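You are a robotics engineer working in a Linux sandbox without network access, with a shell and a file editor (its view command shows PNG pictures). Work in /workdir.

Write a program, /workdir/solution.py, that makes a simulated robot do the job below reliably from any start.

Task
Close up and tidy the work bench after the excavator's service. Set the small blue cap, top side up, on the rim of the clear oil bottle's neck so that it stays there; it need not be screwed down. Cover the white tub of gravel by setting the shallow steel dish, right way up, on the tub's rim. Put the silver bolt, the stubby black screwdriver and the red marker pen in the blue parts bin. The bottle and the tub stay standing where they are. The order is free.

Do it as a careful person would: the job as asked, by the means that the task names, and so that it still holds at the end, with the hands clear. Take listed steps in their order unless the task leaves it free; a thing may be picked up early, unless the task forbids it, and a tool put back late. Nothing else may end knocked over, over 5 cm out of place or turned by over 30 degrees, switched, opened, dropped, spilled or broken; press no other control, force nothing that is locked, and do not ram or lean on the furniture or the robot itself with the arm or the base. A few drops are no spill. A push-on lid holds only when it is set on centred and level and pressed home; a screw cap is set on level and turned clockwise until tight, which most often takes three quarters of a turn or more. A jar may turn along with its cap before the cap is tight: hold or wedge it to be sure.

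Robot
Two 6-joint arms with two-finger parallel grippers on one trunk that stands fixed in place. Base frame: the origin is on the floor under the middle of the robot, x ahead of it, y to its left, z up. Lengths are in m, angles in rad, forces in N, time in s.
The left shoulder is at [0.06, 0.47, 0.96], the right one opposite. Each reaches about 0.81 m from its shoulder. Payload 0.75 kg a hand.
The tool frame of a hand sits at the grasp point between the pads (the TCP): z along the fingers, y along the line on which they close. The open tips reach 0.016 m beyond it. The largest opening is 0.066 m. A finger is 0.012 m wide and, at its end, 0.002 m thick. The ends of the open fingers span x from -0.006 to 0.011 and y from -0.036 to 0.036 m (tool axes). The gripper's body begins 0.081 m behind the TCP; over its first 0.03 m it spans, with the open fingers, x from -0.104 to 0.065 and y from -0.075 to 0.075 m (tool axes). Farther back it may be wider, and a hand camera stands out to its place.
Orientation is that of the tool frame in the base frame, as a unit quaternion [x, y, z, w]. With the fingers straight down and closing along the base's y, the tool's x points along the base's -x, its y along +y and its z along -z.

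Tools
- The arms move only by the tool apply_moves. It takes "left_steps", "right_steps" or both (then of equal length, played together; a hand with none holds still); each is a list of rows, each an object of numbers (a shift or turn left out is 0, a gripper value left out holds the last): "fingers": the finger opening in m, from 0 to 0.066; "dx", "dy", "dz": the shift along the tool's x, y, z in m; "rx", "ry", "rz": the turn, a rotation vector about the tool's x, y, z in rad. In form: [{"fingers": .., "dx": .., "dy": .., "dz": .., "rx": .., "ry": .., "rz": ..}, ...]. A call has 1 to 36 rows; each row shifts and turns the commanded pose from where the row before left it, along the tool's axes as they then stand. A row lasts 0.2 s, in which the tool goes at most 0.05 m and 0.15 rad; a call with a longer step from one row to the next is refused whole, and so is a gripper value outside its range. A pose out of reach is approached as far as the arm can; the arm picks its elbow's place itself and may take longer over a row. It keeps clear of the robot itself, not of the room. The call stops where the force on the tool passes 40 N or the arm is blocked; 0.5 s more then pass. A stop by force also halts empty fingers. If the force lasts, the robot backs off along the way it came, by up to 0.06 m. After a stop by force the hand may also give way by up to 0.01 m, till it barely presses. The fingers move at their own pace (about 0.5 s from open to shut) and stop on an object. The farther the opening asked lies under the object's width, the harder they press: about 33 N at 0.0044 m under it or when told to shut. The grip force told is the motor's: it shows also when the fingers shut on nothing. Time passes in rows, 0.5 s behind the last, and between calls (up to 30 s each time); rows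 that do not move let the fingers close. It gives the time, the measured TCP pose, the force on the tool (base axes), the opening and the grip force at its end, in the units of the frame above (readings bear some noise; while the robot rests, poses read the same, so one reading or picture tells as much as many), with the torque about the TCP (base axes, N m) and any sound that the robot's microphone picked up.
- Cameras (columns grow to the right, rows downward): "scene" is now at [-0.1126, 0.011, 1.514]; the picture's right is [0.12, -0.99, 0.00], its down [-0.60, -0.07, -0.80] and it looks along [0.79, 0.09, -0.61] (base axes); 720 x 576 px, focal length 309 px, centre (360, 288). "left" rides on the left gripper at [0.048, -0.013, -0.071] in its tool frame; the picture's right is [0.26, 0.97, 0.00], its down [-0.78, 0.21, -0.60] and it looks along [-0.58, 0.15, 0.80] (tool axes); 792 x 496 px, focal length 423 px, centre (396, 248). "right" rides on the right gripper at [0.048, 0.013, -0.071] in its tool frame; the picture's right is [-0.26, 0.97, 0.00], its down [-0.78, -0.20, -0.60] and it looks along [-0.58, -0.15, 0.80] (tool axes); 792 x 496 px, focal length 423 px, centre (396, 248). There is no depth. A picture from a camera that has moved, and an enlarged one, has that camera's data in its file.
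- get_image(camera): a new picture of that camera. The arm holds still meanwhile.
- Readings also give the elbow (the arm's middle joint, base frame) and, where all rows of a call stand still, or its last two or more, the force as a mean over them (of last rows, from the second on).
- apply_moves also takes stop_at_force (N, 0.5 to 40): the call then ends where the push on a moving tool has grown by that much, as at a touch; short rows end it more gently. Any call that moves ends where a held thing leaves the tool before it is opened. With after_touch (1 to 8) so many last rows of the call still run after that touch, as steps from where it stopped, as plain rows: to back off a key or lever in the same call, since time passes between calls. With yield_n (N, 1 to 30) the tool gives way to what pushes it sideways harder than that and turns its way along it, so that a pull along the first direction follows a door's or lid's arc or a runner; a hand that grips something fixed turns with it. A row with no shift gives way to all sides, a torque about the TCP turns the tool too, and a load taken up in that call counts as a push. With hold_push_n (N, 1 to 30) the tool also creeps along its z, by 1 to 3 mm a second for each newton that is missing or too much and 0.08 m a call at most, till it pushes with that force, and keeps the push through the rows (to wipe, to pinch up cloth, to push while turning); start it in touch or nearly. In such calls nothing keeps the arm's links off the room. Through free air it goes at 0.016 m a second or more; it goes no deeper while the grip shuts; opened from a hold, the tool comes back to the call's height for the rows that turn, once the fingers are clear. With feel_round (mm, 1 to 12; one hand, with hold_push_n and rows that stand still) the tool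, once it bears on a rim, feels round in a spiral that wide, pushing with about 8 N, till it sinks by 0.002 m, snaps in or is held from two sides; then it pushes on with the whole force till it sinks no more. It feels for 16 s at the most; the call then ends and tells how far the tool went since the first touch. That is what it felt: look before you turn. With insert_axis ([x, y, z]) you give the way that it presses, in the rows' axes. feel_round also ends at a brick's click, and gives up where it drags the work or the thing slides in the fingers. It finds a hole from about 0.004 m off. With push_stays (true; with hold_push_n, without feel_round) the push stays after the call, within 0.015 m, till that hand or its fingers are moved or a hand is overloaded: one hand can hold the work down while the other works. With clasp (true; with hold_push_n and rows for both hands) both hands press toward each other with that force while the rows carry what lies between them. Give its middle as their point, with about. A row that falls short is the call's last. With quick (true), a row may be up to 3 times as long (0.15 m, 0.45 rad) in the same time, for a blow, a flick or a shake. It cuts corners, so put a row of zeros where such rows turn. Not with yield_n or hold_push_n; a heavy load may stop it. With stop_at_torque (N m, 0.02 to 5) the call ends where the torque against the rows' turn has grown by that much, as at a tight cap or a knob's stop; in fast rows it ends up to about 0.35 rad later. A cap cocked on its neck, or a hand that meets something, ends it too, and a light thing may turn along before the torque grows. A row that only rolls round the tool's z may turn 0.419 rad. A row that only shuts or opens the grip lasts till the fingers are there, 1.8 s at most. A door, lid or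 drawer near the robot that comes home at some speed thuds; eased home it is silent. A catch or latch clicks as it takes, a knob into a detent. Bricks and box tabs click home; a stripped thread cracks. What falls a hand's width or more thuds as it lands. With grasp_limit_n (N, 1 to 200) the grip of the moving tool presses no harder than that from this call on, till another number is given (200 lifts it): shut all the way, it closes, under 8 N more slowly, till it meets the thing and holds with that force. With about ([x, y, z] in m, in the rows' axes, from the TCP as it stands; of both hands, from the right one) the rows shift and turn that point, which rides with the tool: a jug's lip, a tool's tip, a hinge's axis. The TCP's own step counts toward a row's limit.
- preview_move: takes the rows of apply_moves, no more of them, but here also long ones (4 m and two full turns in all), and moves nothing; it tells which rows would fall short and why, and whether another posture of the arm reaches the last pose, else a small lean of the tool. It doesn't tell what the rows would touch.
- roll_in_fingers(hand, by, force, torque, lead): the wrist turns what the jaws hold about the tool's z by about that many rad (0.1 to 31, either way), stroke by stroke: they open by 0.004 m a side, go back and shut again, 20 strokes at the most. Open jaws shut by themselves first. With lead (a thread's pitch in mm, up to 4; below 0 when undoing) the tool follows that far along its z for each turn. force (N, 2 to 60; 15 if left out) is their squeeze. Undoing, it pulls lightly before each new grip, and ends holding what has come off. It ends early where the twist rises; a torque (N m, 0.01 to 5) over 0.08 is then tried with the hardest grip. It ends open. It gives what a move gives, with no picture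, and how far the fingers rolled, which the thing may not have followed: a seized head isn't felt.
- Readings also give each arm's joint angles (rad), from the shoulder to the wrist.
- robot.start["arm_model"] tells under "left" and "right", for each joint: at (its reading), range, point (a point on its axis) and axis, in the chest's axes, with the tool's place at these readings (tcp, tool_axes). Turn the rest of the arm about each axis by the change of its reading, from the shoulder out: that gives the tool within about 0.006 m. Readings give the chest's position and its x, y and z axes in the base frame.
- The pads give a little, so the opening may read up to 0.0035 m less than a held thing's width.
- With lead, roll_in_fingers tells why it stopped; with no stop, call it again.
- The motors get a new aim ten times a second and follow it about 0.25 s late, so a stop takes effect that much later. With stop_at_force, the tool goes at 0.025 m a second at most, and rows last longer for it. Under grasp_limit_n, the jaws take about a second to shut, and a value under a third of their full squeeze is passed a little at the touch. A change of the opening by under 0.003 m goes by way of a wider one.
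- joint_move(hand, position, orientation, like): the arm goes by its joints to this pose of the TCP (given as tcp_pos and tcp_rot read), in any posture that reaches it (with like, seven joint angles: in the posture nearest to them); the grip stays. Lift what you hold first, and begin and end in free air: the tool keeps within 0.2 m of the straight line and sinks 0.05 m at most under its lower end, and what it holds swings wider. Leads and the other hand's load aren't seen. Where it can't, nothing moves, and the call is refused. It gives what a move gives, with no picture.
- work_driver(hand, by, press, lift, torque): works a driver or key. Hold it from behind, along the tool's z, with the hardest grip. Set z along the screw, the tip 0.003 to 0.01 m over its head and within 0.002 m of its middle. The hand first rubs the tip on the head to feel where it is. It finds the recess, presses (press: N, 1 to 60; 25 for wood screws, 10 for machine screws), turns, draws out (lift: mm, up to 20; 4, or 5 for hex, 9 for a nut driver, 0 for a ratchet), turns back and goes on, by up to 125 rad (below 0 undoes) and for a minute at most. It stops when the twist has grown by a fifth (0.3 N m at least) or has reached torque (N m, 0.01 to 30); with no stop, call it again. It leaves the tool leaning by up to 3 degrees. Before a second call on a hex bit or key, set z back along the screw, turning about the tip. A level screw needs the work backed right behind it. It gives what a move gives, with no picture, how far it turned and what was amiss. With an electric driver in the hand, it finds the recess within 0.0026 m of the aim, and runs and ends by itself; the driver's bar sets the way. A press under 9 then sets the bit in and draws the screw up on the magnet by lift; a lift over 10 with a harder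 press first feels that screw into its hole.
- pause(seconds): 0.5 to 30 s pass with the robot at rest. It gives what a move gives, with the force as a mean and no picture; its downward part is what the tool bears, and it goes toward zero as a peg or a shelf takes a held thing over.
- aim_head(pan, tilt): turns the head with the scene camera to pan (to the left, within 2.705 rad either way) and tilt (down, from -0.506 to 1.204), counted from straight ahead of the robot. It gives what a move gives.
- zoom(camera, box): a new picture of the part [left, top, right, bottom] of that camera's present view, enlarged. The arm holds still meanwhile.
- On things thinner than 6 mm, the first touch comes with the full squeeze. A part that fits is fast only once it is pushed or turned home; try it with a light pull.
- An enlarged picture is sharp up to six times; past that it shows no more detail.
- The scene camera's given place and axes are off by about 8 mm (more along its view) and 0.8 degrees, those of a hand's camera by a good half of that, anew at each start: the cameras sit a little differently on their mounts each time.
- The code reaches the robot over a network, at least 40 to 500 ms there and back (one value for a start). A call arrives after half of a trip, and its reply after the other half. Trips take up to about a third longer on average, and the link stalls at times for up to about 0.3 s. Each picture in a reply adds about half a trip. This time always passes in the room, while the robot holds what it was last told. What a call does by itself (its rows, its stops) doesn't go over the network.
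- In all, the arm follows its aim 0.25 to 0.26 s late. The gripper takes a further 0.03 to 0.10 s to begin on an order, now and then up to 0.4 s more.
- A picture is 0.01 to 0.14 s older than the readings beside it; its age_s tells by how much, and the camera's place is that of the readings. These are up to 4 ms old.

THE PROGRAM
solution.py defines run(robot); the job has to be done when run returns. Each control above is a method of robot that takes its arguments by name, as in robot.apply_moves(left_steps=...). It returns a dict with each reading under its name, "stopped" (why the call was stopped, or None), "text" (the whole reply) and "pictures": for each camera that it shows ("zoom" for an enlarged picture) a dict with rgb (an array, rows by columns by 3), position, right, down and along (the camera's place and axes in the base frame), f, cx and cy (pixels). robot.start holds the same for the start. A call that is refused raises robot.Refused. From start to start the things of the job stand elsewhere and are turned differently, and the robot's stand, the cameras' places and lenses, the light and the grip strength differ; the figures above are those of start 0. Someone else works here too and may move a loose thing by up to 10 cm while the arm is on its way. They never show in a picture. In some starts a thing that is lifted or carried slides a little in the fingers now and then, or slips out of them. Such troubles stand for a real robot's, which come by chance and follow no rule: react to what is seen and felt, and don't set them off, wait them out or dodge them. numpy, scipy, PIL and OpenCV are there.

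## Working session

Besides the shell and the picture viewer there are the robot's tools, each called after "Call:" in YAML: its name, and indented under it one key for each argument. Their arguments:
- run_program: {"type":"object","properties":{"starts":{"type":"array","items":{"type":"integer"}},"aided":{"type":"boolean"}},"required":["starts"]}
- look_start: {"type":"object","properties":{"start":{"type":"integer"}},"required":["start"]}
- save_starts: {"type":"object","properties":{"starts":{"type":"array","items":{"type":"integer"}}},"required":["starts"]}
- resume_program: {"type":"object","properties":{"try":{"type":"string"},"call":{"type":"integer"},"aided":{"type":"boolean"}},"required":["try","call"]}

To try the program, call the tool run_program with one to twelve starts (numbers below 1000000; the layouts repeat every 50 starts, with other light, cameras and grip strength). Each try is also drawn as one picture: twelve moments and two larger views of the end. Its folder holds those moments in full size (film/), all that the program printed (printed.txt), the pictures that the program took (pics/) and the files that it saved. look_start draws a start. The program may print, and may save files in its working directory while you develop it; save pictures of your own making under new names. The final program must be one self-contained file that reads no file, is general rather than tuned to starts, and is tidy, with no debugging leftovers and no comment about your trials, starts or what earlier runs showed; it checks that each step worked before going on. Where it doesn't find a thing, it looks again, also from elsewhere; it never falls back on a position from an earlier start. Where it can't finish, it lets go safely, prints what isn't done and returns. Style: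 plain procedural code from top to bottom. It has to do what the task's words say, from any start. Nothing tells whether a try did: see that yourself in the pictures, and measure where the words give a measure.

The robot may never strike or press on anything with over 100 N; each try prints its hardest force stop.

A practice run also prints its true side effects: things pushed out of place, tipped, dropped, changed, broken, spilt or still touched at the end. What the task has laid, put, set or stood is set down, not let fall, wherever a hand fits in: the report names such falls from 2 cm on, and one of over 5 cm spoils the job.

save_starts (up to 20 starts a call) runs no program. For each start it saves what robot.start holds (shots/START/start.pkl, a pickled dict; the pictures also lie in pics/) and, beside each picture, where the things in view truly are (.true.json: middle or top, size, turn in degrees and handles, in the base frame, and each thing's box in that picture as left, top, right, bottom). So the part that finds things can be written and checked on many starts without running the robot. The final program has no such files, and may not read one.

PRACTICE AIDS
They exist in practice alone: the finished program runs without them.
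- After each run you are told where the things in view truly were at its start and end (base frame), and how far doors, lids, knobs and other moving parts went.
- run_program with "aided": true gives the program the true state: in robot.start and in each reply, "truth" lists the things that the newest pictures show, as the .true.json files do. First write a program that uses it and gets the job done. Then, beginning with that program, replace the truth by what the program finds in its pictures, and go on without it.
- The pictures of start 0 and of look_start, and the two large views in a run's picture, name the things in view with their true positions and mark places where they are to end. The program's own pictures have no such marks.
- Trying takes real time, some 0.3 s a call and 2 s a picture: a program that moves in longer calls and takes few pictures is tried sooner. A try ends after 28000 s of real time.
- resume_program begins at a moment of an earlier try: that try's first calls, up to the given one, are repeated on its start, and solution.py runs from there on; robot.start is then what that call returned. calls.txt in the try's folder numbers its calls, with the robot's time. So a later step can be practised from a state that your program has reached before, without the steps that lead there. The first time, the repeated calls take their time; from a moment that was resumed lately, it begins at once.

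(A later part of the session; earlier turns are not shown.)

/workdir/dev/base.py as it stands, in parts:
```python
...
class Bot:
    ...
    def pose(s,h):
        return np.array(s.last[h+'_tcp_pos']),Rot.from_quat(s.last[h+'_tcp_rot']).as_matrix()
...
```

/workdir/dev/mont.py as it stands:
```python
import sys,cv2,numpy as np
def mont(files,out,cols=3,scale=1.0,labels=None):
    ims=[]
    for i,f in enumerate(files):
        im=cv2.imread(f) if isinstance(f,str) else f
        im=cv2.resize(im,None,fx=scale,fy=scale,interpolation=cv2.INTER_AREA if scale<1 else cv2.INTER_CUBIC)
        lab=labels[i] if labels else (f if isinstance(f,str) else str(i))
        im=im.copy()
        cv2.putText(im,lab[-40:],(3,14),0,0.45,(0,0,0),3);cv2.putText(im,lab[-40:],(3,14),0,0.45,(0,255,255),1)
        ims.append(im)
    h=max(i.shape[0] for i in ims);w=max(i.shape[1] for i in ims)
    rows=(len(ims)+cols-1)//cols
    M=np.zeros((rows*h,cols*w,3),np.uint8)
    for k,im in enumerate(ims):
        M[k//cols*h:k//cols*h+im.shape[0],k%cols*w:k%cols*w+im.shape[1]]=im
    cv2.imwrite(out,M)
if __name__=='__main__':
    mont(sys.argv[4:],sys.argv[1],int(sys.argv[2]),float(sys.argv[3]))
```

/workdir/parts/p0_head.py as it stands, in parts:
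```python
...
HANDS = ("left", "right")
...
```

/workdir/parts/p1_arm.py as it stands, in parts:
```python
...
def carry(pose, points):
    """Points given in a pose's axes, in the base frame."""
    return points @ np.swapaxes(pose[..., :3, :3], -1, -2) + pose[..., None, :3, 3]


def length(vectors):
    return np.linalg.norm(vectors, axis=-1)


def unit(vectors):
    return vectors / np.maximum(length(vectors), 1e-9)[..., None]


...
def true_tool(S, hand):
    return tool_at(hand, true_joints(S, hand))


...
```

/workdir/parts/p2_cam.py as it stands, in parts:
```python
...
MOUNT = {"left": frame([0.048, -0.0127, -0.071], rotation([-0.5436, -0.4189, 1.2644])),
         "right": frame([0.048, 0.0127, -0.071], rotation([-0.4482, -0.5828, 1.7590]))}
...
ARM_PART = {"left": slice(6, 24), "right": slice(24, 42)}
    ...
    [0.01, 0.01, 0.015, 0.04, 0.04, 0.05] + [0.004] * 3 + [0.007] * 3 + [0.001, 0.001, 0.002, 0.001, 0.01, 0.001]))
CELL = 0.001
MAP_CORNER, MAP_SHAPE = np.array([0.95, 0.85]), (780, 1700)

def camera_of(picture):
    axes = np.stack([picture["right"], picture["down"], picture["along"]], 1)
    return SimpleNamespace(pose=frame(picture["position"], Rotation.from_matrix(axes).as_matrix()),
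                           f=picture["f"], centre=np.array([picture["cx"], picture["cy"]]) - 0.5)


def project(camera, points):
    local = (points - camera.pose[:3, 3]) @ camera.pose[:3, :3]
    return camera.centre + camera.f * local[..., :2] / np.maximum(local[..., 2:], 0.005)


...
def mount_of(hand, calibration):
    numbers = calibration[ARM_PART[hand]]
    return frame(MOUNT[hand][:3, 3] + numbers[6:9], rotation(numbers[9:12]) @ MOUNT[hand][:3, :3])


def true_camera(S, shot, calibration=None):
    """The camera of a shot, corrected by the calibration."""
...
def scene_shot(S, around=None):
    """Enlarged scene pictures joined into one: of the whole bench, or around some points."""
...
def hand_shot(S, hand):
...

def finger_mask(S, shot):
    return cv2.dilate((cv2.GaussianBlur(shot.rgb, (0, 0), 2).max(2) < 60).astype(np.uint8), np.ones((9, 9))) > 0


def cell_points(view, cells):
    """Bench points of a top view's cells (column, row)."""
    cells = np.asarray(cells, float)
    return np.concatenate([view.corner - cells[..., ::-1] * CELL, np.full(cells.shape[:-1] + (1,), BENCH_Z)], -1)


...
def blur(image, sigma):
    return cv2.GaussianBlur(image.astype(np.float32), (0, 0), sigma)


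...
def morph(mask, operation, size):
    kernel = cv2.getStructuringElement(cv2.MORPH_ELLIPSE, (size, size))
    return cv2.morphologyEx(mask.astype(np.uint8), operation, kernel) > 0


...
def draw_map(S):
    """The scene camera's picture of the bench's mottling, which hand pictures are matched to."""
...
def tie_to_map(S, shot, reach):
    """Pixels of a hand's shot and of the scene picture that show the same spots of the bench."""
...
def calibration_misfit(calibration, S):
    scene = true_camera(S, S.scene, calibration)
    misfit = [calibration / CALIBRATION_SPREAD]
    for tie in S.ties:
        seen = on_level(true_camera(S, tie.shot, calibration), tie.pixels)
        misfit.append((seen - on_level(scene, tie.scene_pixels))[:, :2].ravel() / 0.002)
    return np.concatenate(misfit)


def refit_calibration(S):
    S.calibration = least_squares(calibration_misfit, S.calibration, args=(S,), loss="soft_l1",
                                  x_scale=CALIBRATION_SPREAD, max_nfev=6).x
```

```bash
cd /workdir; cat > dev/lib.py <<'E'
import sys,pickle,glob,json,os,re
sys.path.insert(0,'/workdir/dev')
from mont import mont
src=''.join(open(f).read() for f in sorted(glob.glob('/workdir/parts/p*.py')))
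exec(compile(src,'parts','exec'),globals())
np.set_printoptions(suppress=True,linewidth=200,precision=4)
def load(run):
    L=pickle.load(open(glob.glob(f'/workdir/runs/{run}*/log.pkl')[0],'rb'))
    out=[];last=None
    for name,kw,e in L:
        if 'left_tcp_pos' in e: last=e
        out.append((name,kw,e,last))
    return out
def rgb(p): return p['rgb'] if p['rgb'].ndim==3 else cv2.imdecode(p['rgb'],1)
class Replay:
    def __init__(s,entries): s.e=list(entries)
    def _next(s,**kw):
        e=s.e.pop(0)[2]
        return dict(e,pictures={c:dict(p,rgb=rgb(p)) for c,p in e['pictures'].items()})
    zoom=get_image=_next
def shot_at(S,L,k):
    S.robot=Replay([L[k]]); S.reply=L[k][3]
    return hand_shot(S,L[k][1]['camera'])
def scene_at(S,L,k):
    S.robot=Replay(L[k:k+8]); return scene_shot(S)
def bgr(a): return np.ascontiguousarray(np.clip(a,0,255).astype('u1')[...,::-1])
E
cat > /tmp/a.py <<'E'
exec(open('dev/lib.py').read())
L=load('006'); S=SimpleNamespace(calibration=pickle.load(open('runs/006_start2/cal.pkl','rb')))
Z=[k for k,l in enumerate(L) if l[0]=='zoom'][8:]
bg=blur(rgb(L[Z[0]][2]['pictures']['zoom']),1)
st=0.002
xs,ys,zs=np.arange(-0.12,0.09,st),np.arange(-0.09,0.0901,st),np.arange(-0.2,0.03,st)
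P=np.stack(np.meshgrid(xs,ys,zs,indexing='ij'),-1).astype('f')
ims=[]
def hull(ks):
    cnt=np.zeros(P.shape[:3])
    for k in ks:
        p=L[k][2]['pictures']['zoom']; S.reply=L[k][3]
        im=blur(rgb(p),1); free=(np.abs(im-bg).max(2)<16)&(bg.mean(2)>85)
        free=morph(free,cv2.MORPH_OPEN,3)
        cam=true_camera(S,SimpleNamespace(hand=None,given=camera_of(p)))
        uv=np.round(project(cam,carry(true_tool(S,'left'),P.reshape(-1,3)))).astype(int)
        ok=(uv>=0).all(1)&(uv[:,0]<720)&(uv[:,1]<576)
        f=np.zeros(len(uv),bool); f[ok]=free[uv[ok,1],uv[ok,0]]
        cnt+=f.reshape(cnt.shape)
    return cnt<2
for H in (hull(Z[1:19]),hull(Z[19:])):
    print('z: xmin xmax ymax(neg,pos) | x-range at |y|>0.05 | y-range at x>0.04 | y-range at x<-0.05')
    for iz in range(len(zs)-1,0,-3):
        sl=H[:,:,iz]
        if not sl.any(): continue
        i,j=np.nonzero(sl); x,y=xs[i]*1000,ys[j]*1000
        def rg(a): return '%4d %4d'%(a.min(),a.max()) if len(a) else '   -    -'
        print('%5d'%(zs[iz]*1000),rg(x),rg(y),'|',rg(x[abs(y)>55]),'|',rg(y[x>40]),'|',rg(y[x<-45]))
    a=[H.sum(1).T,H.sum(0).T,H[:,:,(zs>-0.11)&(zs<-0.078)].sum(2).T]
    for b in a:
        im=cv2.cvtColor(cv2.resize(np.where(b>0,80+np.minimum(b*5,175),0).astype('u1'),None,fx=4,fy=4,interpolation=0),cv2.COLOR_GRAY2BGR); ims.append(im)
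mont(ims,'view/m.png',3)
E
python3 /tmp/a.py
```

```text
z: xmin xmax ymax(neg,pos) | x-range at |y|>0.05 | y-range at x>0.04 | y-range at x<-0.05
   16    0    6  -35   34 |    -    - |    -    - |    -    -
   10   -1   10  -39   40 |    -    - |    -    - |    -    -
    4   -7   12  -41   44 |    -    - |    -    - |    -    -
   -1  -11   16  -45   46 |    -    - |    -    - |    -    -
   -7  -15   20  -49   50 |    -    - |    -    - |    -    -
  -13  -17   18  -51   54 |    -    - |    -    - |    -    -
  -19  -21   20  -53   56 |   -7    6 |    -    - |    -    -
  -25  -23   24  -55   60 |  -17   14 |    -    - |    -    -
  -31  -31   26  -59   64 |  -21   20 |    -    - |    -    -
  -37  -31   28  -61   66 |  -27   26 |    -    - |    -    -
  -43  -31   32  -63   66 |  -27   30 |    -    - |    -    -
  -49  -35   36  -67   68 |  -27   28 |    -    - |    -    -
  -55  -47   42  -65   74 |  -27   28 |  -17    2 |   -7   -7
  -61  -43   42  -69   76 |  -33   26 |  -23   16 |    -    -
  -67  -51   52  -75   76 |  -37   22 |  -33   24 |  -41  -41
  -73  -51   58  -75   76 |  -41   22 |  -25   10 |  -37  -11
  -79  -51   62  -79   80 |  -41   26 |  -35    2 |  -45  -21
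  -85  -47   58  -81   80 |  -43   28 |  -21   24 |  -29  -29
  -91 -101   46  -77   78 |  -33   28 |   -5   -1 |  -11    6
  -97 -107   40  -73   74 |  -23   18 |    6    6 |  -51   24
 -103 -113   28  -65   62 |  -21    6 |    -    - |  -51   28
 -109 -115   36  -45   48 |    -    - |    -    - |  -31   34
 -115 -111   28  -33   40 |    -    - |    -    - |  -31   38
 -121 -101   30  -29   36 |    -    - |    -    - |  -27   36
 -127  -91   42  -27   28 |    -    - |   14   14 |  -27   28
 -133  -79   20  -27   24 |    -    - |    -    - |  -27   20
 -139  -63   18  -17   32 |    -    - |    -    - |  -13  -13
 -145  -41   18  -33   34 |    -    - |    -    - |    -    -
 -151  -35   16  -17   36 |    -    - |    -    - |    -    -
 -157  -19   22  -21   34 |    -    - |    -    - |    -    -
 -163 -120   34  -75   32 | -120 -115 |    -    - |  -75  -65
 -169 -120   26  -81   26 | -120  -59 |    -    - |  -81  -65
 -176 -120   22  -86   72 | -120  -37 |    -    - |  -86   72
 -182 -109   24  -90   34 |   18   24 |    -    - |  -11   34
 -188 -120   88  -90   90 | -120   88 |  -13   90 |  -90   82
 -194 -120   88  -90   90 | -120   88 |  -90   90 |  -90   90
z: xmin xmax ymax(neg,pos) | x-range at |y|>0.05 | y-range at x>0.04 | y-range at x<-0.05
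   16 -120    8  -13   90 | -120 -111 |    -    - |   80   90
   10 -120   10  -90   90 | -120 -107 |    -    - |  -90   90
    4 -120   12  -90   90 | -120 -109 |    -    - |  -90   90
   -1 -120   16  -90   90 | -120 -103 |    -    - |  -90   90
   -7 -120   16  -90   90 | -120  -97 |    -    - |  -90   90
  -13 -120   36  -90   90 | -120  -91 |    -    - |  -90   90
  -19 -120   38  -90   90 | -120  -85 |    -    - |  -90   90
  -25 -120   42  -81   90 | -120 -107 |  -17  -11 |  -81   90
  -31 -120   88  -67   90 | -120   88 |  -21   90 |  -67   84
  -37 -120   50  -61   72 | -120  -27 |  -39   26 |  -61   72
  -43 -120   54  -57   86 | -120   -5 |  -45   28 |  -29   86
  -49 -120   58  -73   74 | -115   20 |  -45   30 |  -35   74
  -55  -53   62  -75   70 |  -45   32 |  -45   34 |  -61   12
  -61 -120   76  -90   90 | -120   74 |  -53   68 |  -88   90
  -67 -120   70  -90   90 | -120   68 |  -53   66 |  -90   90
  -73  -81   64  -90   90 |  -57   32 |  -41   46 |  -90   84
  -79  -93   64  -90   90 |  -59   40 |  -43   60 |  -83   78
  -85 -113   58  -88   86 |  -57   38 |  -31   54 |  -75   54
  -91 -107   64  -79   82 |  -99   40 |  -29   70 |  -77   82
  -97 -113   76  -90   90 | -101   70 |  -65   86 |  -77   90
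 -103 -120   74  -81   90 | -101   72 |  -57   90 |  -57   78
 -109 -120   88  -83   90 |  -93   66 |  -83   90 |  -69   72
 -115 -118   88  -83   90 |  -83   64 |  -73   90 |  -79   64
 -121 -115   88  -90   90 |  -61   88 |  -77   70 |  -90   90
 -127 -101   82  -90   70 |  -49   82 |  -61   70 |  -88   44
 -133  -97   44  -51   54 |    -    - |   -5    4 |  -51   30
 -139  -89   52  -53   48 |    -    - |    2   14 |  -53    8
 -145  -75   44  -53   50 |    -    - |  -19   16 |  -53   -5
 -151 -113   48  -90   70 | -113  -15 |   -5    4 |  -90   70
 -157 -120   84  -90   64 | -120   84 |  -90   10 |  -61   64
 -163 -120   88  -90   90 | -120   88 |  -90   90 |  -90   90
 -169 -120   60  -90   90 | -120   60 |   70   76 |  -90   90
 -176 -120   88  -90   90 | -120   82 |  -90   90 |  -90   90
 -182 -120   88  -90   90 | -120   88 |  -90   90 |  -90   90
 -188 -120   88  -90   90 | -120   88 |  -90   90 |  -90   90
 -194 -120   88  -90   90 | -120   88 |  -90   90 |  -90   90
```

View /workdir/view/m.png

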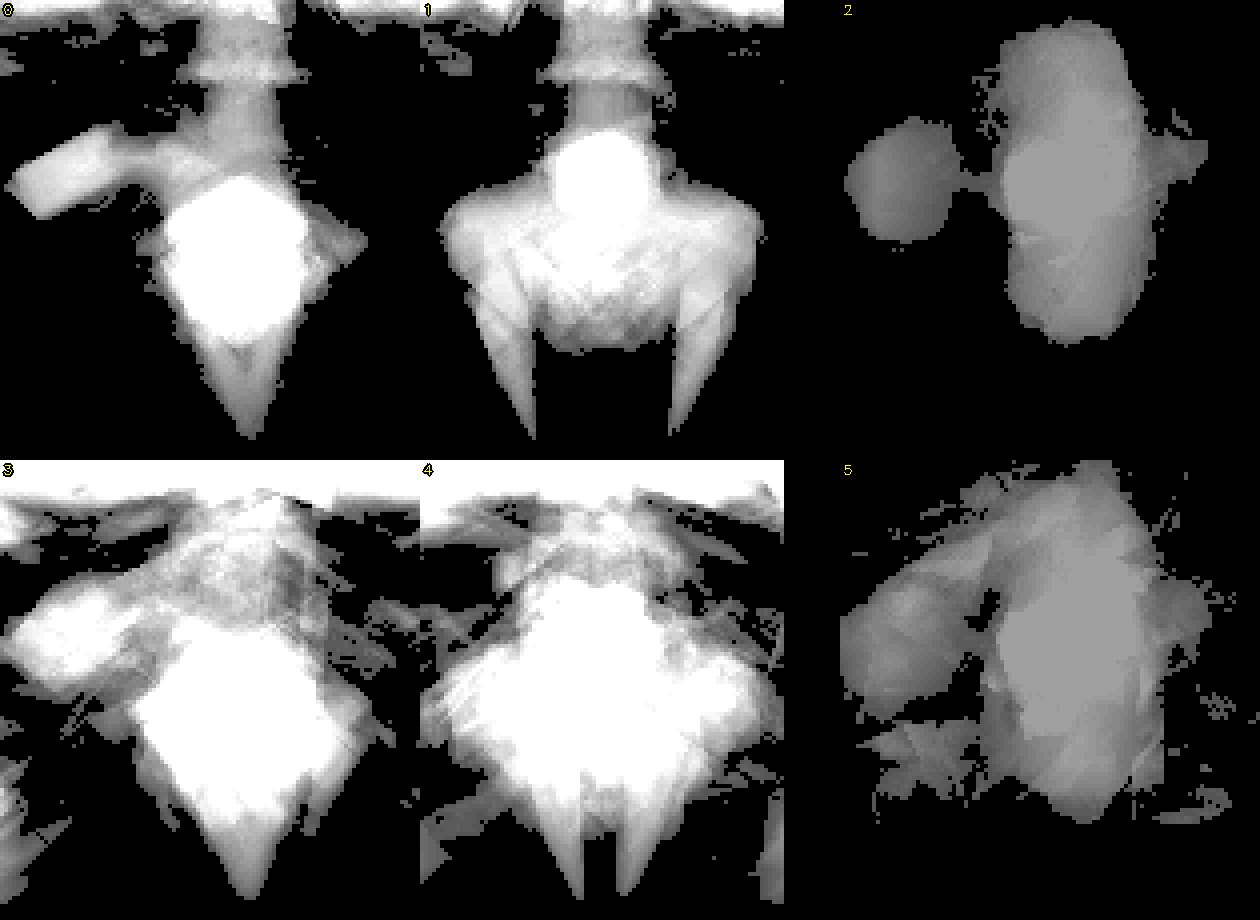

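```bash
cd /workdir; cat > /tmp/a.py <<'E'
exec(open('dev/lib.py').read())
L=load('006'); S=SimpleNamespace(calibration=pickle.load(open('runs/006_start2/cal.pkl','rb')))
K=[k for k,l in enumerate(L) if l[0]=='get_image'][12:]
ims=[]
for k in [K[0],K[2],K[6],K[9]]:
    s=shot_at(S,L,k); im=bgr(255*(s.rgb/255.)**0.55); im=cv2.resize(im,None,fx=1.2,fy=1.2)
    cam=SimpleNamespace(pose=mount_of(s.hand,S.calibration),f=s.given.f,centre=s.given.centre)
    for sg in(-1,1):
        for x in(-0.006,0,0.006,0.011):
            for z in(0.016,0,-0.016):
                u=project(cam,np.array([x,sg*s.gap/2,z]))*1.2
                cv2.circle(im,tuple(u.round().astype(int)),2,(0,0,255) if z>0.01 else (0,255,0),-1)
    ims.append(im); print(s.gap)
mont(ims,'view/m.png',2)
E
python3 /tmp/a.py
```

```text
0.0659
0.0342
0.0657
0.018
```

View /workdir/view/m.png

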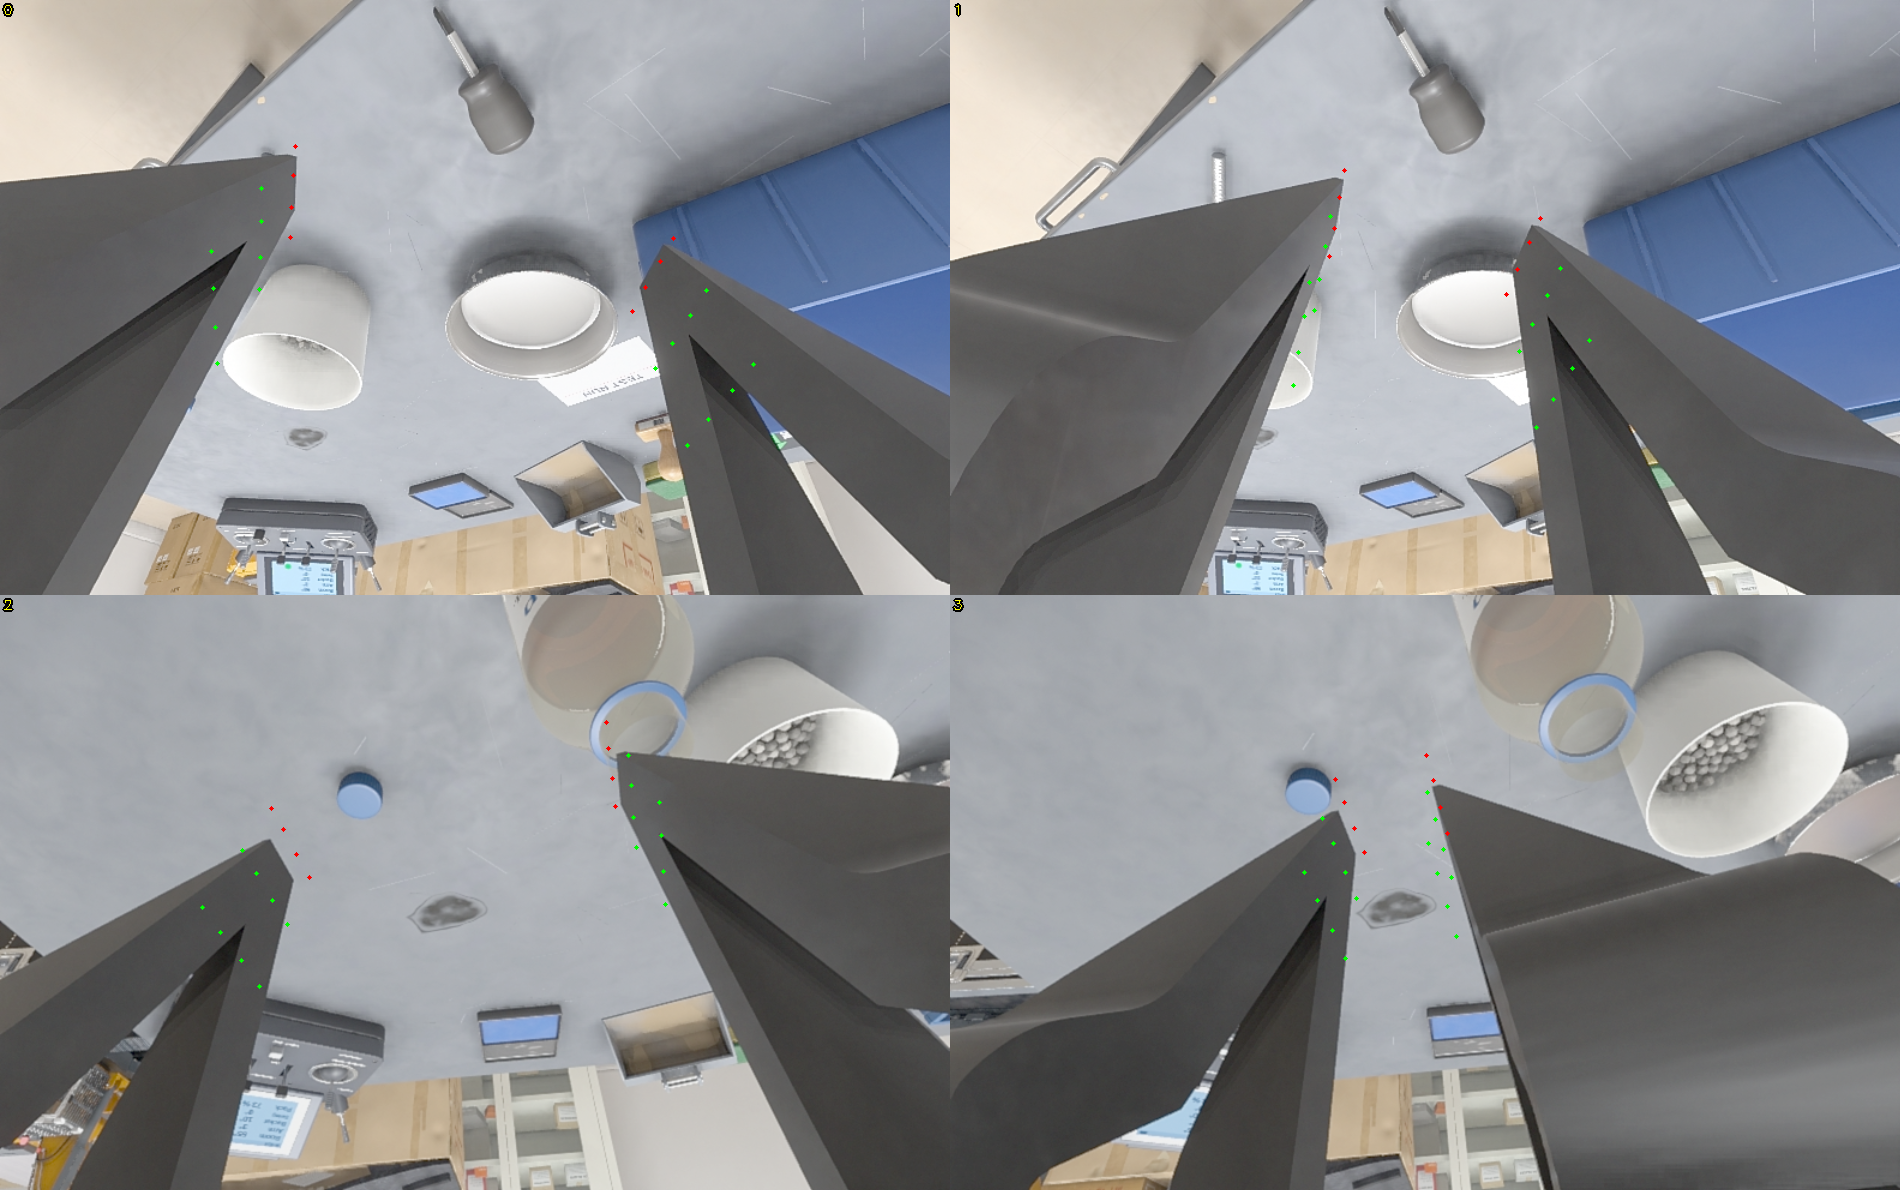

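```bash
cd /workdir; cat > /tmp/a.py <<'E'
exec(open('dev/lib.py').read())
def corners(hand,gray,gap,mount=None):
    cam=SimpleNamespace(pose=MOUNT[hand],f=423.4,centre=np.array([395.5,247.5]))
    dark=morph(gray<75,cv2.MORPH_OPEN,3)
    n,lab=cv2.connectedComponents(dark.astype('u1'))
    out=[]
    for sg in(-1,1):
        tip=project(cam,np.array([0.008,sg*gap/2,0.016]))
        body=project(cam,np.array([0.012,sg*(gap/2+0.006),-0.012]))
        d=project(cam,np.array([0.010,sg*(gap/2-0.0005),0.018]))-tip; d=unit(d)
        u,v=body.astype(int); l=lab[v,u]
        if l==0: out.append([np.nan]*2); continue
        V,U=np.nonzero(lab==l); P=np.c_[U,V]; P=P[length(P-tip)<min(70,gap*2000)]
        s=P@d; out.append(P[s>s.max()-1.0].mean(0))
    return np.array(out)
A={}
for h in HANDS:
    C=[]
    for s in range(40):
        d=pickle.load(open(f'shots/{s}/start.pkl','rb'))
        C.append(corners(h,blur(d['pictures'][h]['rgb'].max(2),0.7),0.066))
    C=np.array(C); med=np.nanmedian(C,0); A[h]=C
    print(h,med,np.nanmean(C,0),np.nanstd(C,0))
    cam=SimpleNamespace(pose=MOUNT[h],f=423.4,centre=np.array([395.5,247.5]))
    for c in (med,np.nanmean(C,0)):
        r=(c-cam.centre)/cam.f@cam.pose[:3,:2].T+cam.pose[:3,2]; print(cam.pose[:3,3]+r*(0.016-cam.pose[2,3])/r[:,2:])
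L=load('006'); S=SimpleNamespace(calibration=pickle.load(open('runs/006_start2/cal.pkl','rb')))
K=[k for k,l in enumerate(L) if l[0]=='get_image'][12:]
for h,ks in(('left',K[:4]),('right',K[6:10])):
    sh=[shot_at(S,L,k) for k in ks]
    C=np.array([corners(h,blur(s.rgb.max(2),0.7),s.gap) for s in sh])
    cam=SimpleNamespace(pose=mount_of(h,S.calibration),f=423.4,centre=np.array([395.5,247.5]))
    for i,sg in enumerate((-1,1)):
        f=lambda x:np.nan_to_num(np.array([project(cam,x+[0,sg*s.gap/2,0]) for s in sh])-C[:,i]).ravel()
        r=least_squares(f,[0,0,0.016]); print(h,sg,r.x*1000,r.fun.round(1))
E
python3 /tmp/a.py
```

```text
left [[246.8125 126.8333]
 [539.     198.8929]] [[246.6124 124.5745]
 [540.3176 197.1833]] [[21.4265 15.9434]
 [13.6731 12.9782]]
[[ 0.0081 -0.0347  0.016 ]
 [ 0.0079  0.0329  0.016 ]]
[[ 0.0086 -0.0347  0.016 ]
 [ 0.0084  0.033   0.016 ]]
right [[245.0238 198.9   ]
 [543.4375 130.25  ]] [[246.7645 197.9855]
 [541.6725 125.1924]] [[18.8307 12.7813]
 [19.0802 15.0894]]
[[ 0.0083 -0.0346  0.016 ]
 [ 0.0074  0.0344  0.016 ]]
[[ 0.0085 -0.0341  0.016 ]
 [ 0.0086  0.0341  0.016 ]]
left -1 [ 8.1935 -0.9054 18.0525] [ 0.1 -0.2  0.2 -0.1 -0.4 -0.1  0.1  0.5]
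left 1 [-0.6376  0.4441 34.5036] [-35.2  -2.3  48.9   3.6   5.1  -1.4 -18.8   0. ]
right -1 [ 7.4177 -0.1462  9.4179] [ 0.6 -0.1 -0.4  0.1 -0.9  0.2  0.6 -0.3]
right 1 [7.4553 0.6817 9.4277] [ 0.3 -0.1 -0.5  0.1  0.2 -0.   0.1  0.1]
```

```bash
cd /workdir; python3 - <<'E'
import re
s=open('parts/p2_cam.py').read()
a=s.index('def finger_mask'); b=s.index('def cell_points')
s=s[:a]+'''def tool_camera(S, shot, calibration=None):
    """A hand's camera in the axes of its own tool."""
    pose = mount_of(shot.hand, S.calibration if calibration is None else calibration)
    return SimpleNamespace(pose=pose, f=shot.given.f, centre=shot.given.centre)


def finger_points(points, side, gap):
    return (points + [0, gap / 2, 0]) * [1, side, 1]


def outline_mask(camera, points, shape, margin=0):
    """The pixels that a convex body covers."""
    hull = cv2.convexHull(np.clip(project(camera, points), -2e4, 2e4).astype(np.float32))
    mask = cv2.fillConvexPoly(np.zeros(shape, np.uint8), np.round(hull).astype(np.int32), 1)
    if margin:
        cv2.polylines(mask, [np.round(hull).astype(np.int32)], True, 1, 2 * margin)
    return mask > 0


def finger_mask(S, shot):
    camera = tool_camera(S, shot)
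    return np.any([outline_mask(camera, finger_points(FINGER, side, shot.gap), shot.rgb.shape[:2], 4)
                   for side in (-1, 1)], 0)


def fingertip_pixels(S, shots):
    """The outer corners of the open fingertips: what stays dark in all the shots."""
    camera, gap = tool_camera(S, shots[0]), shots[0].gap
    light = blur(np.max([shot.rgb.max(2) for shot in shots], 0), 0.7)
    found = []
    for side in (-1, 1):
        tip, beyond, inside = project(camera, finger_points(
            FINGER_CORNER + [[0, 0, 0], [0.002, -0.0005, 0.002], [0.003, 0.005, -0.03]], side, gap))
        rows, columns = np.mgrid[:light.shape[0], :light.shape[1]]
        near = np.hypot(columns - tip[0], rows - tip[1]) < 90
        dark = morph(light < np.percentile(light[near], [5, 80]).mean(), cv2.MORPH_OPEN, 3)
        labels = cv2.connectedComponents(dark.astype(np.uint8))[1]
        finger = near & dark & (labels == np.bincount(labels[near & dark]).argmax())
        pixels = np.c_[columns[finger], rows[finger]]
        ahead = pixels @ unit(beyond - tip)
        found.append(pixels[ahead > ahead.max() - 1].mean(0))
    return SimpleNamespace(shot=shots[0], pixels=np.array(found))


'''+s[b:]
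s=s.replace('''CELL = 0.001
''','''FINGER_CORNER = np.array([0.0083, 0.001, 0.016])
FINGER = np.array([[-0.002, 0, 0.016], [0.0083, 0, 0.016], [-0.002, 0.002, 0.016], [0.0083, 0.002, 0.016],
                   [-0.030, 0, -0.05], [0.027, 0, -0.036], [-0.030, 0.028, -0.05], [0.027, 0.026, -0.036],
                   [0.029, 0, -0.056], [0.029, 0.03, -0.056]])
CELL = 0.001
''')
s=s.replace('''    return np.concatenate(misfit)
''','''    for tips in S.fingertips:
        corners = np.array([finger_points(FINGER_CORNER, side, tips.shot.gap) for side in (-1, 1)])
        misfit.append((project(tool_camera(S, tips.shot, calibration), corners) - tips.pixels).ravel())
    return np.concatenate(misfit)
''')
s=s.replace('''        tip, beyond, inside = project(camera, finger_points(
            FINGER_CORNER + [[0, 0, 0], [0.002, -0.0005, 0.002], [0.003, 0.005, -0.03]], side, gap))''','''        tip, beyond = project(camera, finger_points(FINGER_CORNER + [[0, 0, 0], [0.002, -0.0005, 0.002]], side, gap))''')
open('parts/p2_cam.py','w').write(s)
E
cat > /tmp/a.py <<'E'
exec(open('dev/lib.py').read())
L=load('006'); S=SimpleNamespace(calibration=np.zeros(42),ties=[],fingertips=[])
S.scene=scene_at(S,L,[k for k,l in enumerate(L) if l[0]=='zoom'][0])
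K=[k for k,l in enumerate(L) if l[0]=='get_image']
def show():
    m=calibration_misfit(S.calibration,S); print(len(S.ties),'rms',np.sqrt(np.mean(m[42:-8]**2))*2,m[-8:], 'prior',(m[:42]**2).sum())
    c=S.calibration; print(c[:3]*1000,np.degrees(c[3:6]))
    for h in HANDS: y=c[ARM_PART[h]]; print(np.degrees(y[:6]),y[6:9]*1000,np.degrees(y[9:12]),np.degrees(y[12:]))
S.calibration=pickle.load(open('runs/006_start2/cal.pkl','rb'))
shots=[shot_at(S,L,k) for k in K[:12]]
S.fingertips=[fingertip_pixels(S,shots[:6]),fingertip_pixels(S,shots[6:])]
for it in range(2):
    draw_map(S); shots=[shot_at(S,L,k) for k in K[:12]]
    S.ties=[t for t in (tie_to_map(S,s,6) for s in shots) if t]; show(); refit_calibration(S); show()
ims=[]
for k in [K[12],K[14],K[16],K[18],K[21],K[23]]:
    s=shot_at(S,L,k); im=bgr(255*(s.rgb/255.)**0.55); im[~s.seen]=im[~s.seen]*[1,1,0.4]; ims.append(im)
mont(ims,'view/m.png',3,0.7)
E
python3 /tmp/a.py
```

```text
12 rms 0.4931182902751548 [ -4.7354   3.4084   3.5936   5.5517   3.2094 -15.5009  -5.4233 -15.528 ] prior 39.78279262328363
[ 2.72   12.4683 -3.8592] [ 0.1984  0.4694 -0.7871]
[-1.5539  0.1465 -0.1373  3.2342  0.1815 -0.7598] [-2.4189 -0.3765  8.0757] [-0.184  0.317  0.003] [ 0.      0.0317 -0.1644 -0.      0.0922  0.    ]
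[-1.307   0.1692 -0.1707  1.5301  2.7467 -2.7291] [-3.0343  4.3221 -4.073 ] [-0.5217  0.4956 -0.0752] [-0.      0.01    0.1975  0.     -0.6516  0.    ]
12 rms 0.5656665320337144 [-0.1341 -0.2374  0.2434  0.3091 -0.8511 -1.2246  0.6914 -2.3181] prior 36.70892295256701
[ 2.3718 12.5063 -4.3711] [ 0.2186  0.4583 -0.9   ]
[-1.6548  0.2036  0.1911  3.2197 -0.171  -0.82  ] [-2.17   -0.5308  5.5147] [-0.1936  0.2872  0.0423] [-0.      0.0403 -0.156   0.     -0.2082 -0.    ]
[-1.3551  0.1506 -0.6553  1.5689  3.2811 -2.7029] [-1.6185  4.3727  1.0033] [-0.467   0.3183 -0.0592] [ 0.     -0.0161  0.1972  0.     -0.1487  0.    ]
12 rms 0.5886716596285642 [-0.1341 -0.2374  0.2434  0.3091 -0.8511 -1.2246  0.6914 -2.3181] prior 36.70892295256701
[ 2.3718 12.5063 -4.3711] [ 0.2186  0.4583 -0.9   ]
[-1.6548  0.2036  0.1911  3.2197 -0.171  -0.82  ] [-2.17   -0.5308  5.5147] [-0.1936  0.2872  0.0423] [-0.      0.0403 -0.156   0.     -0.2082 -0.    ]
[-1.3551  0.1506 -0.6553  1.5689  3.2811 -2.7029] [-1.6185  4.3727  1.0033] [-0.467   0.3183 -0.0592] [ 0.     -0.0161  0.1972  0.     -0.1487  0.    ]
12 rms 0.5310404125930072 [-0.148  -0.2331  0.2513  0.0748 -1.1798 -0.6475  0.8678 -2.0258] prior 47.3665115594411
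[ 2.5421 11.7447 -4.1542] [ 0.2656  0.4789 -0.8651]
[-1.669   0.2064  0.0819  3.2472 -0.0844 -0.8667] [-2.1712 -0.5141  5.4933] [-0.2066  0.2844  0.0845] [ 0.      0.0475 -0.1507  0.     -0.2917  0.    ]
[-1.3652  0.4298 -1.3892  1.6096  3.3189 -2.7171] [-1.607   4.3103  1.2049] [-0.5195  0.3092 -0.043 ] [ 0.     -0.051   0.3618  0.      0.034   0.    ]
```

View /workdir/view/m.png

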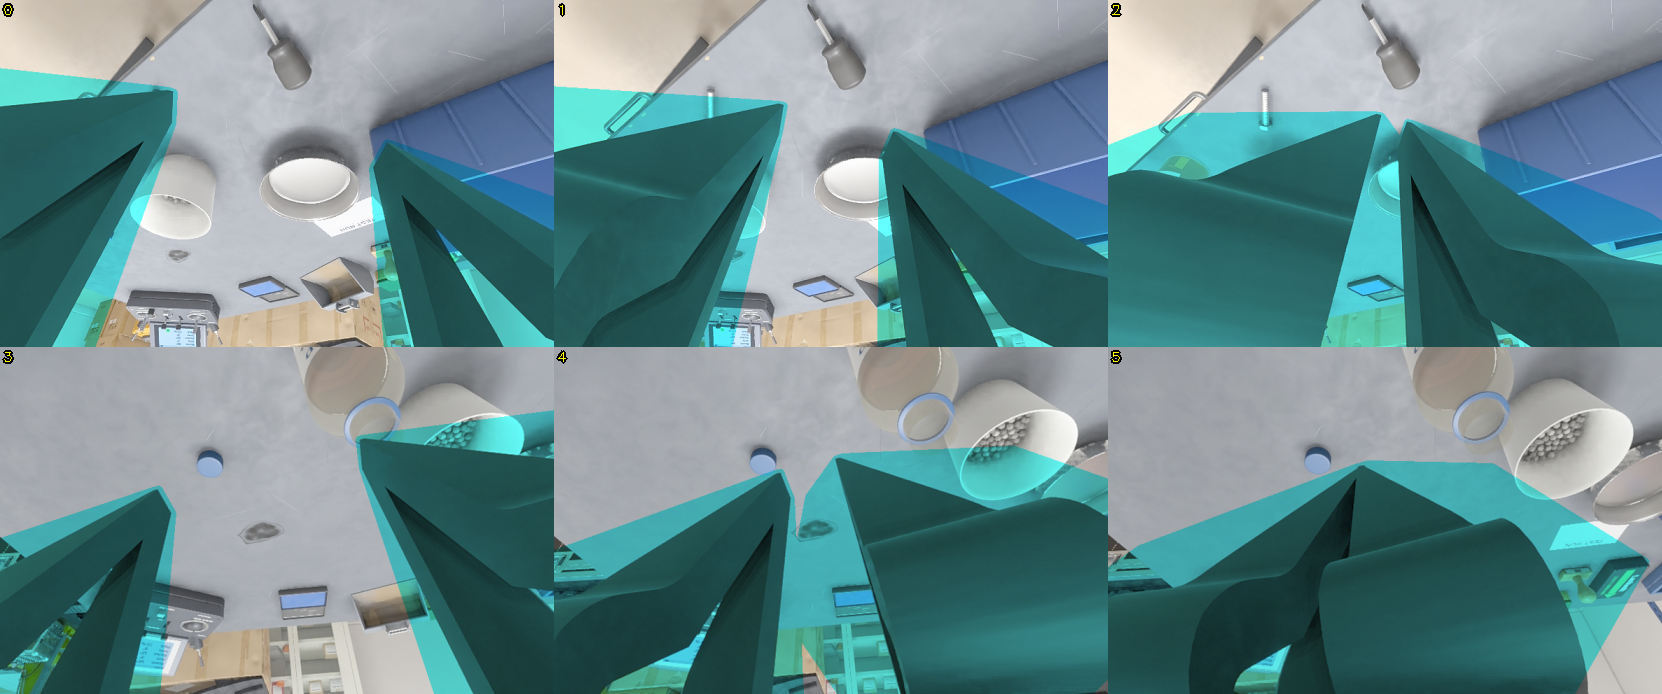

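```bash
cd /workdir; cat >> /tmp/a.py <<'E'
from scipy.optimize import minimize
sh=[shot_at(S,L,k) for k in K[12:]]
dark=[morph(blur(s.rgb.max(2),1)<62,cv2.MORPH_CLOSE,9)[::2,::2] for s in sh]
def parts(x):
    x=x/1000
    tip=[[-0.002,0,0.016],[0.0083,0,0.016],[-0.002,0.0015,0.016],[0.0083,0.0015,0.016]]
    A=np.array(tip+[[x[0],0,-0.04],[x[1],x[2],-0.04],[x[3],0,-0.05],[x[3],x[4],-0.05]])
    B=np.array([[a,y,z] for a,z in((x[5],x[6]),(x[7],x[8]),(x[9],x[10]),(x[5],-0.05),(x[9],-0.05)) for y in(x[11],x[12])])
    return A,B
def mask(x,s,sc=0.5):
    c=tool_camera(S,s); c.f*=sc; c.centre=c.centre*sc
    return np.any([outline_mask(c,finger_points(P,sd,s.gap),(int(496*sc),int(792*sc))) for P in parts(x) for sd in(-1,1)],0)
def cost(x): return sum(4*(d&~m).sum()+(m&~d).sum() for d,m in((d,mask(x,s)) for d,s in zip(dark,sh)))
x=np.array([24,24,18,-22,20,22,-28,28,-34,30,-42,0,25.])
for it in range(3):
    r=minimize(cost,x,method='Powell',options=dict(xtol=0.05,ftol=1e-3,maxfev=900)); x=r.x; print(r.fun,x.round(1))
ims=[]
for i in [0,2,4,6,9,11]:
    s=sh[i]; im=bgr(255*(s.rgb/255.)**0.55); m=mask(x,s,1); im[m]=im[m]*[1,1,0.4]; ims.append(im)
mont(ims,'view/m.png',3,0.7)
E
python3 /tmp/a.py | tail -3
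```

```text
178616 [-12.2  13.2  45.1 -10.3  40.7 -39.6 -27.1  21.6 -41.   26.9 -43.8   6.   22.7]
178563 [-12.2  13.2  45.1  -9.9  40.6 -39.6 -27.1  21.5 -41.   26.9 -43.8   6.   22.7]
178563 [-12.2  13.2  45.1  -9.9  40.7 -39.6 -27.1  21.6 -41.   26.9 -43.8   6.   22.7]
```

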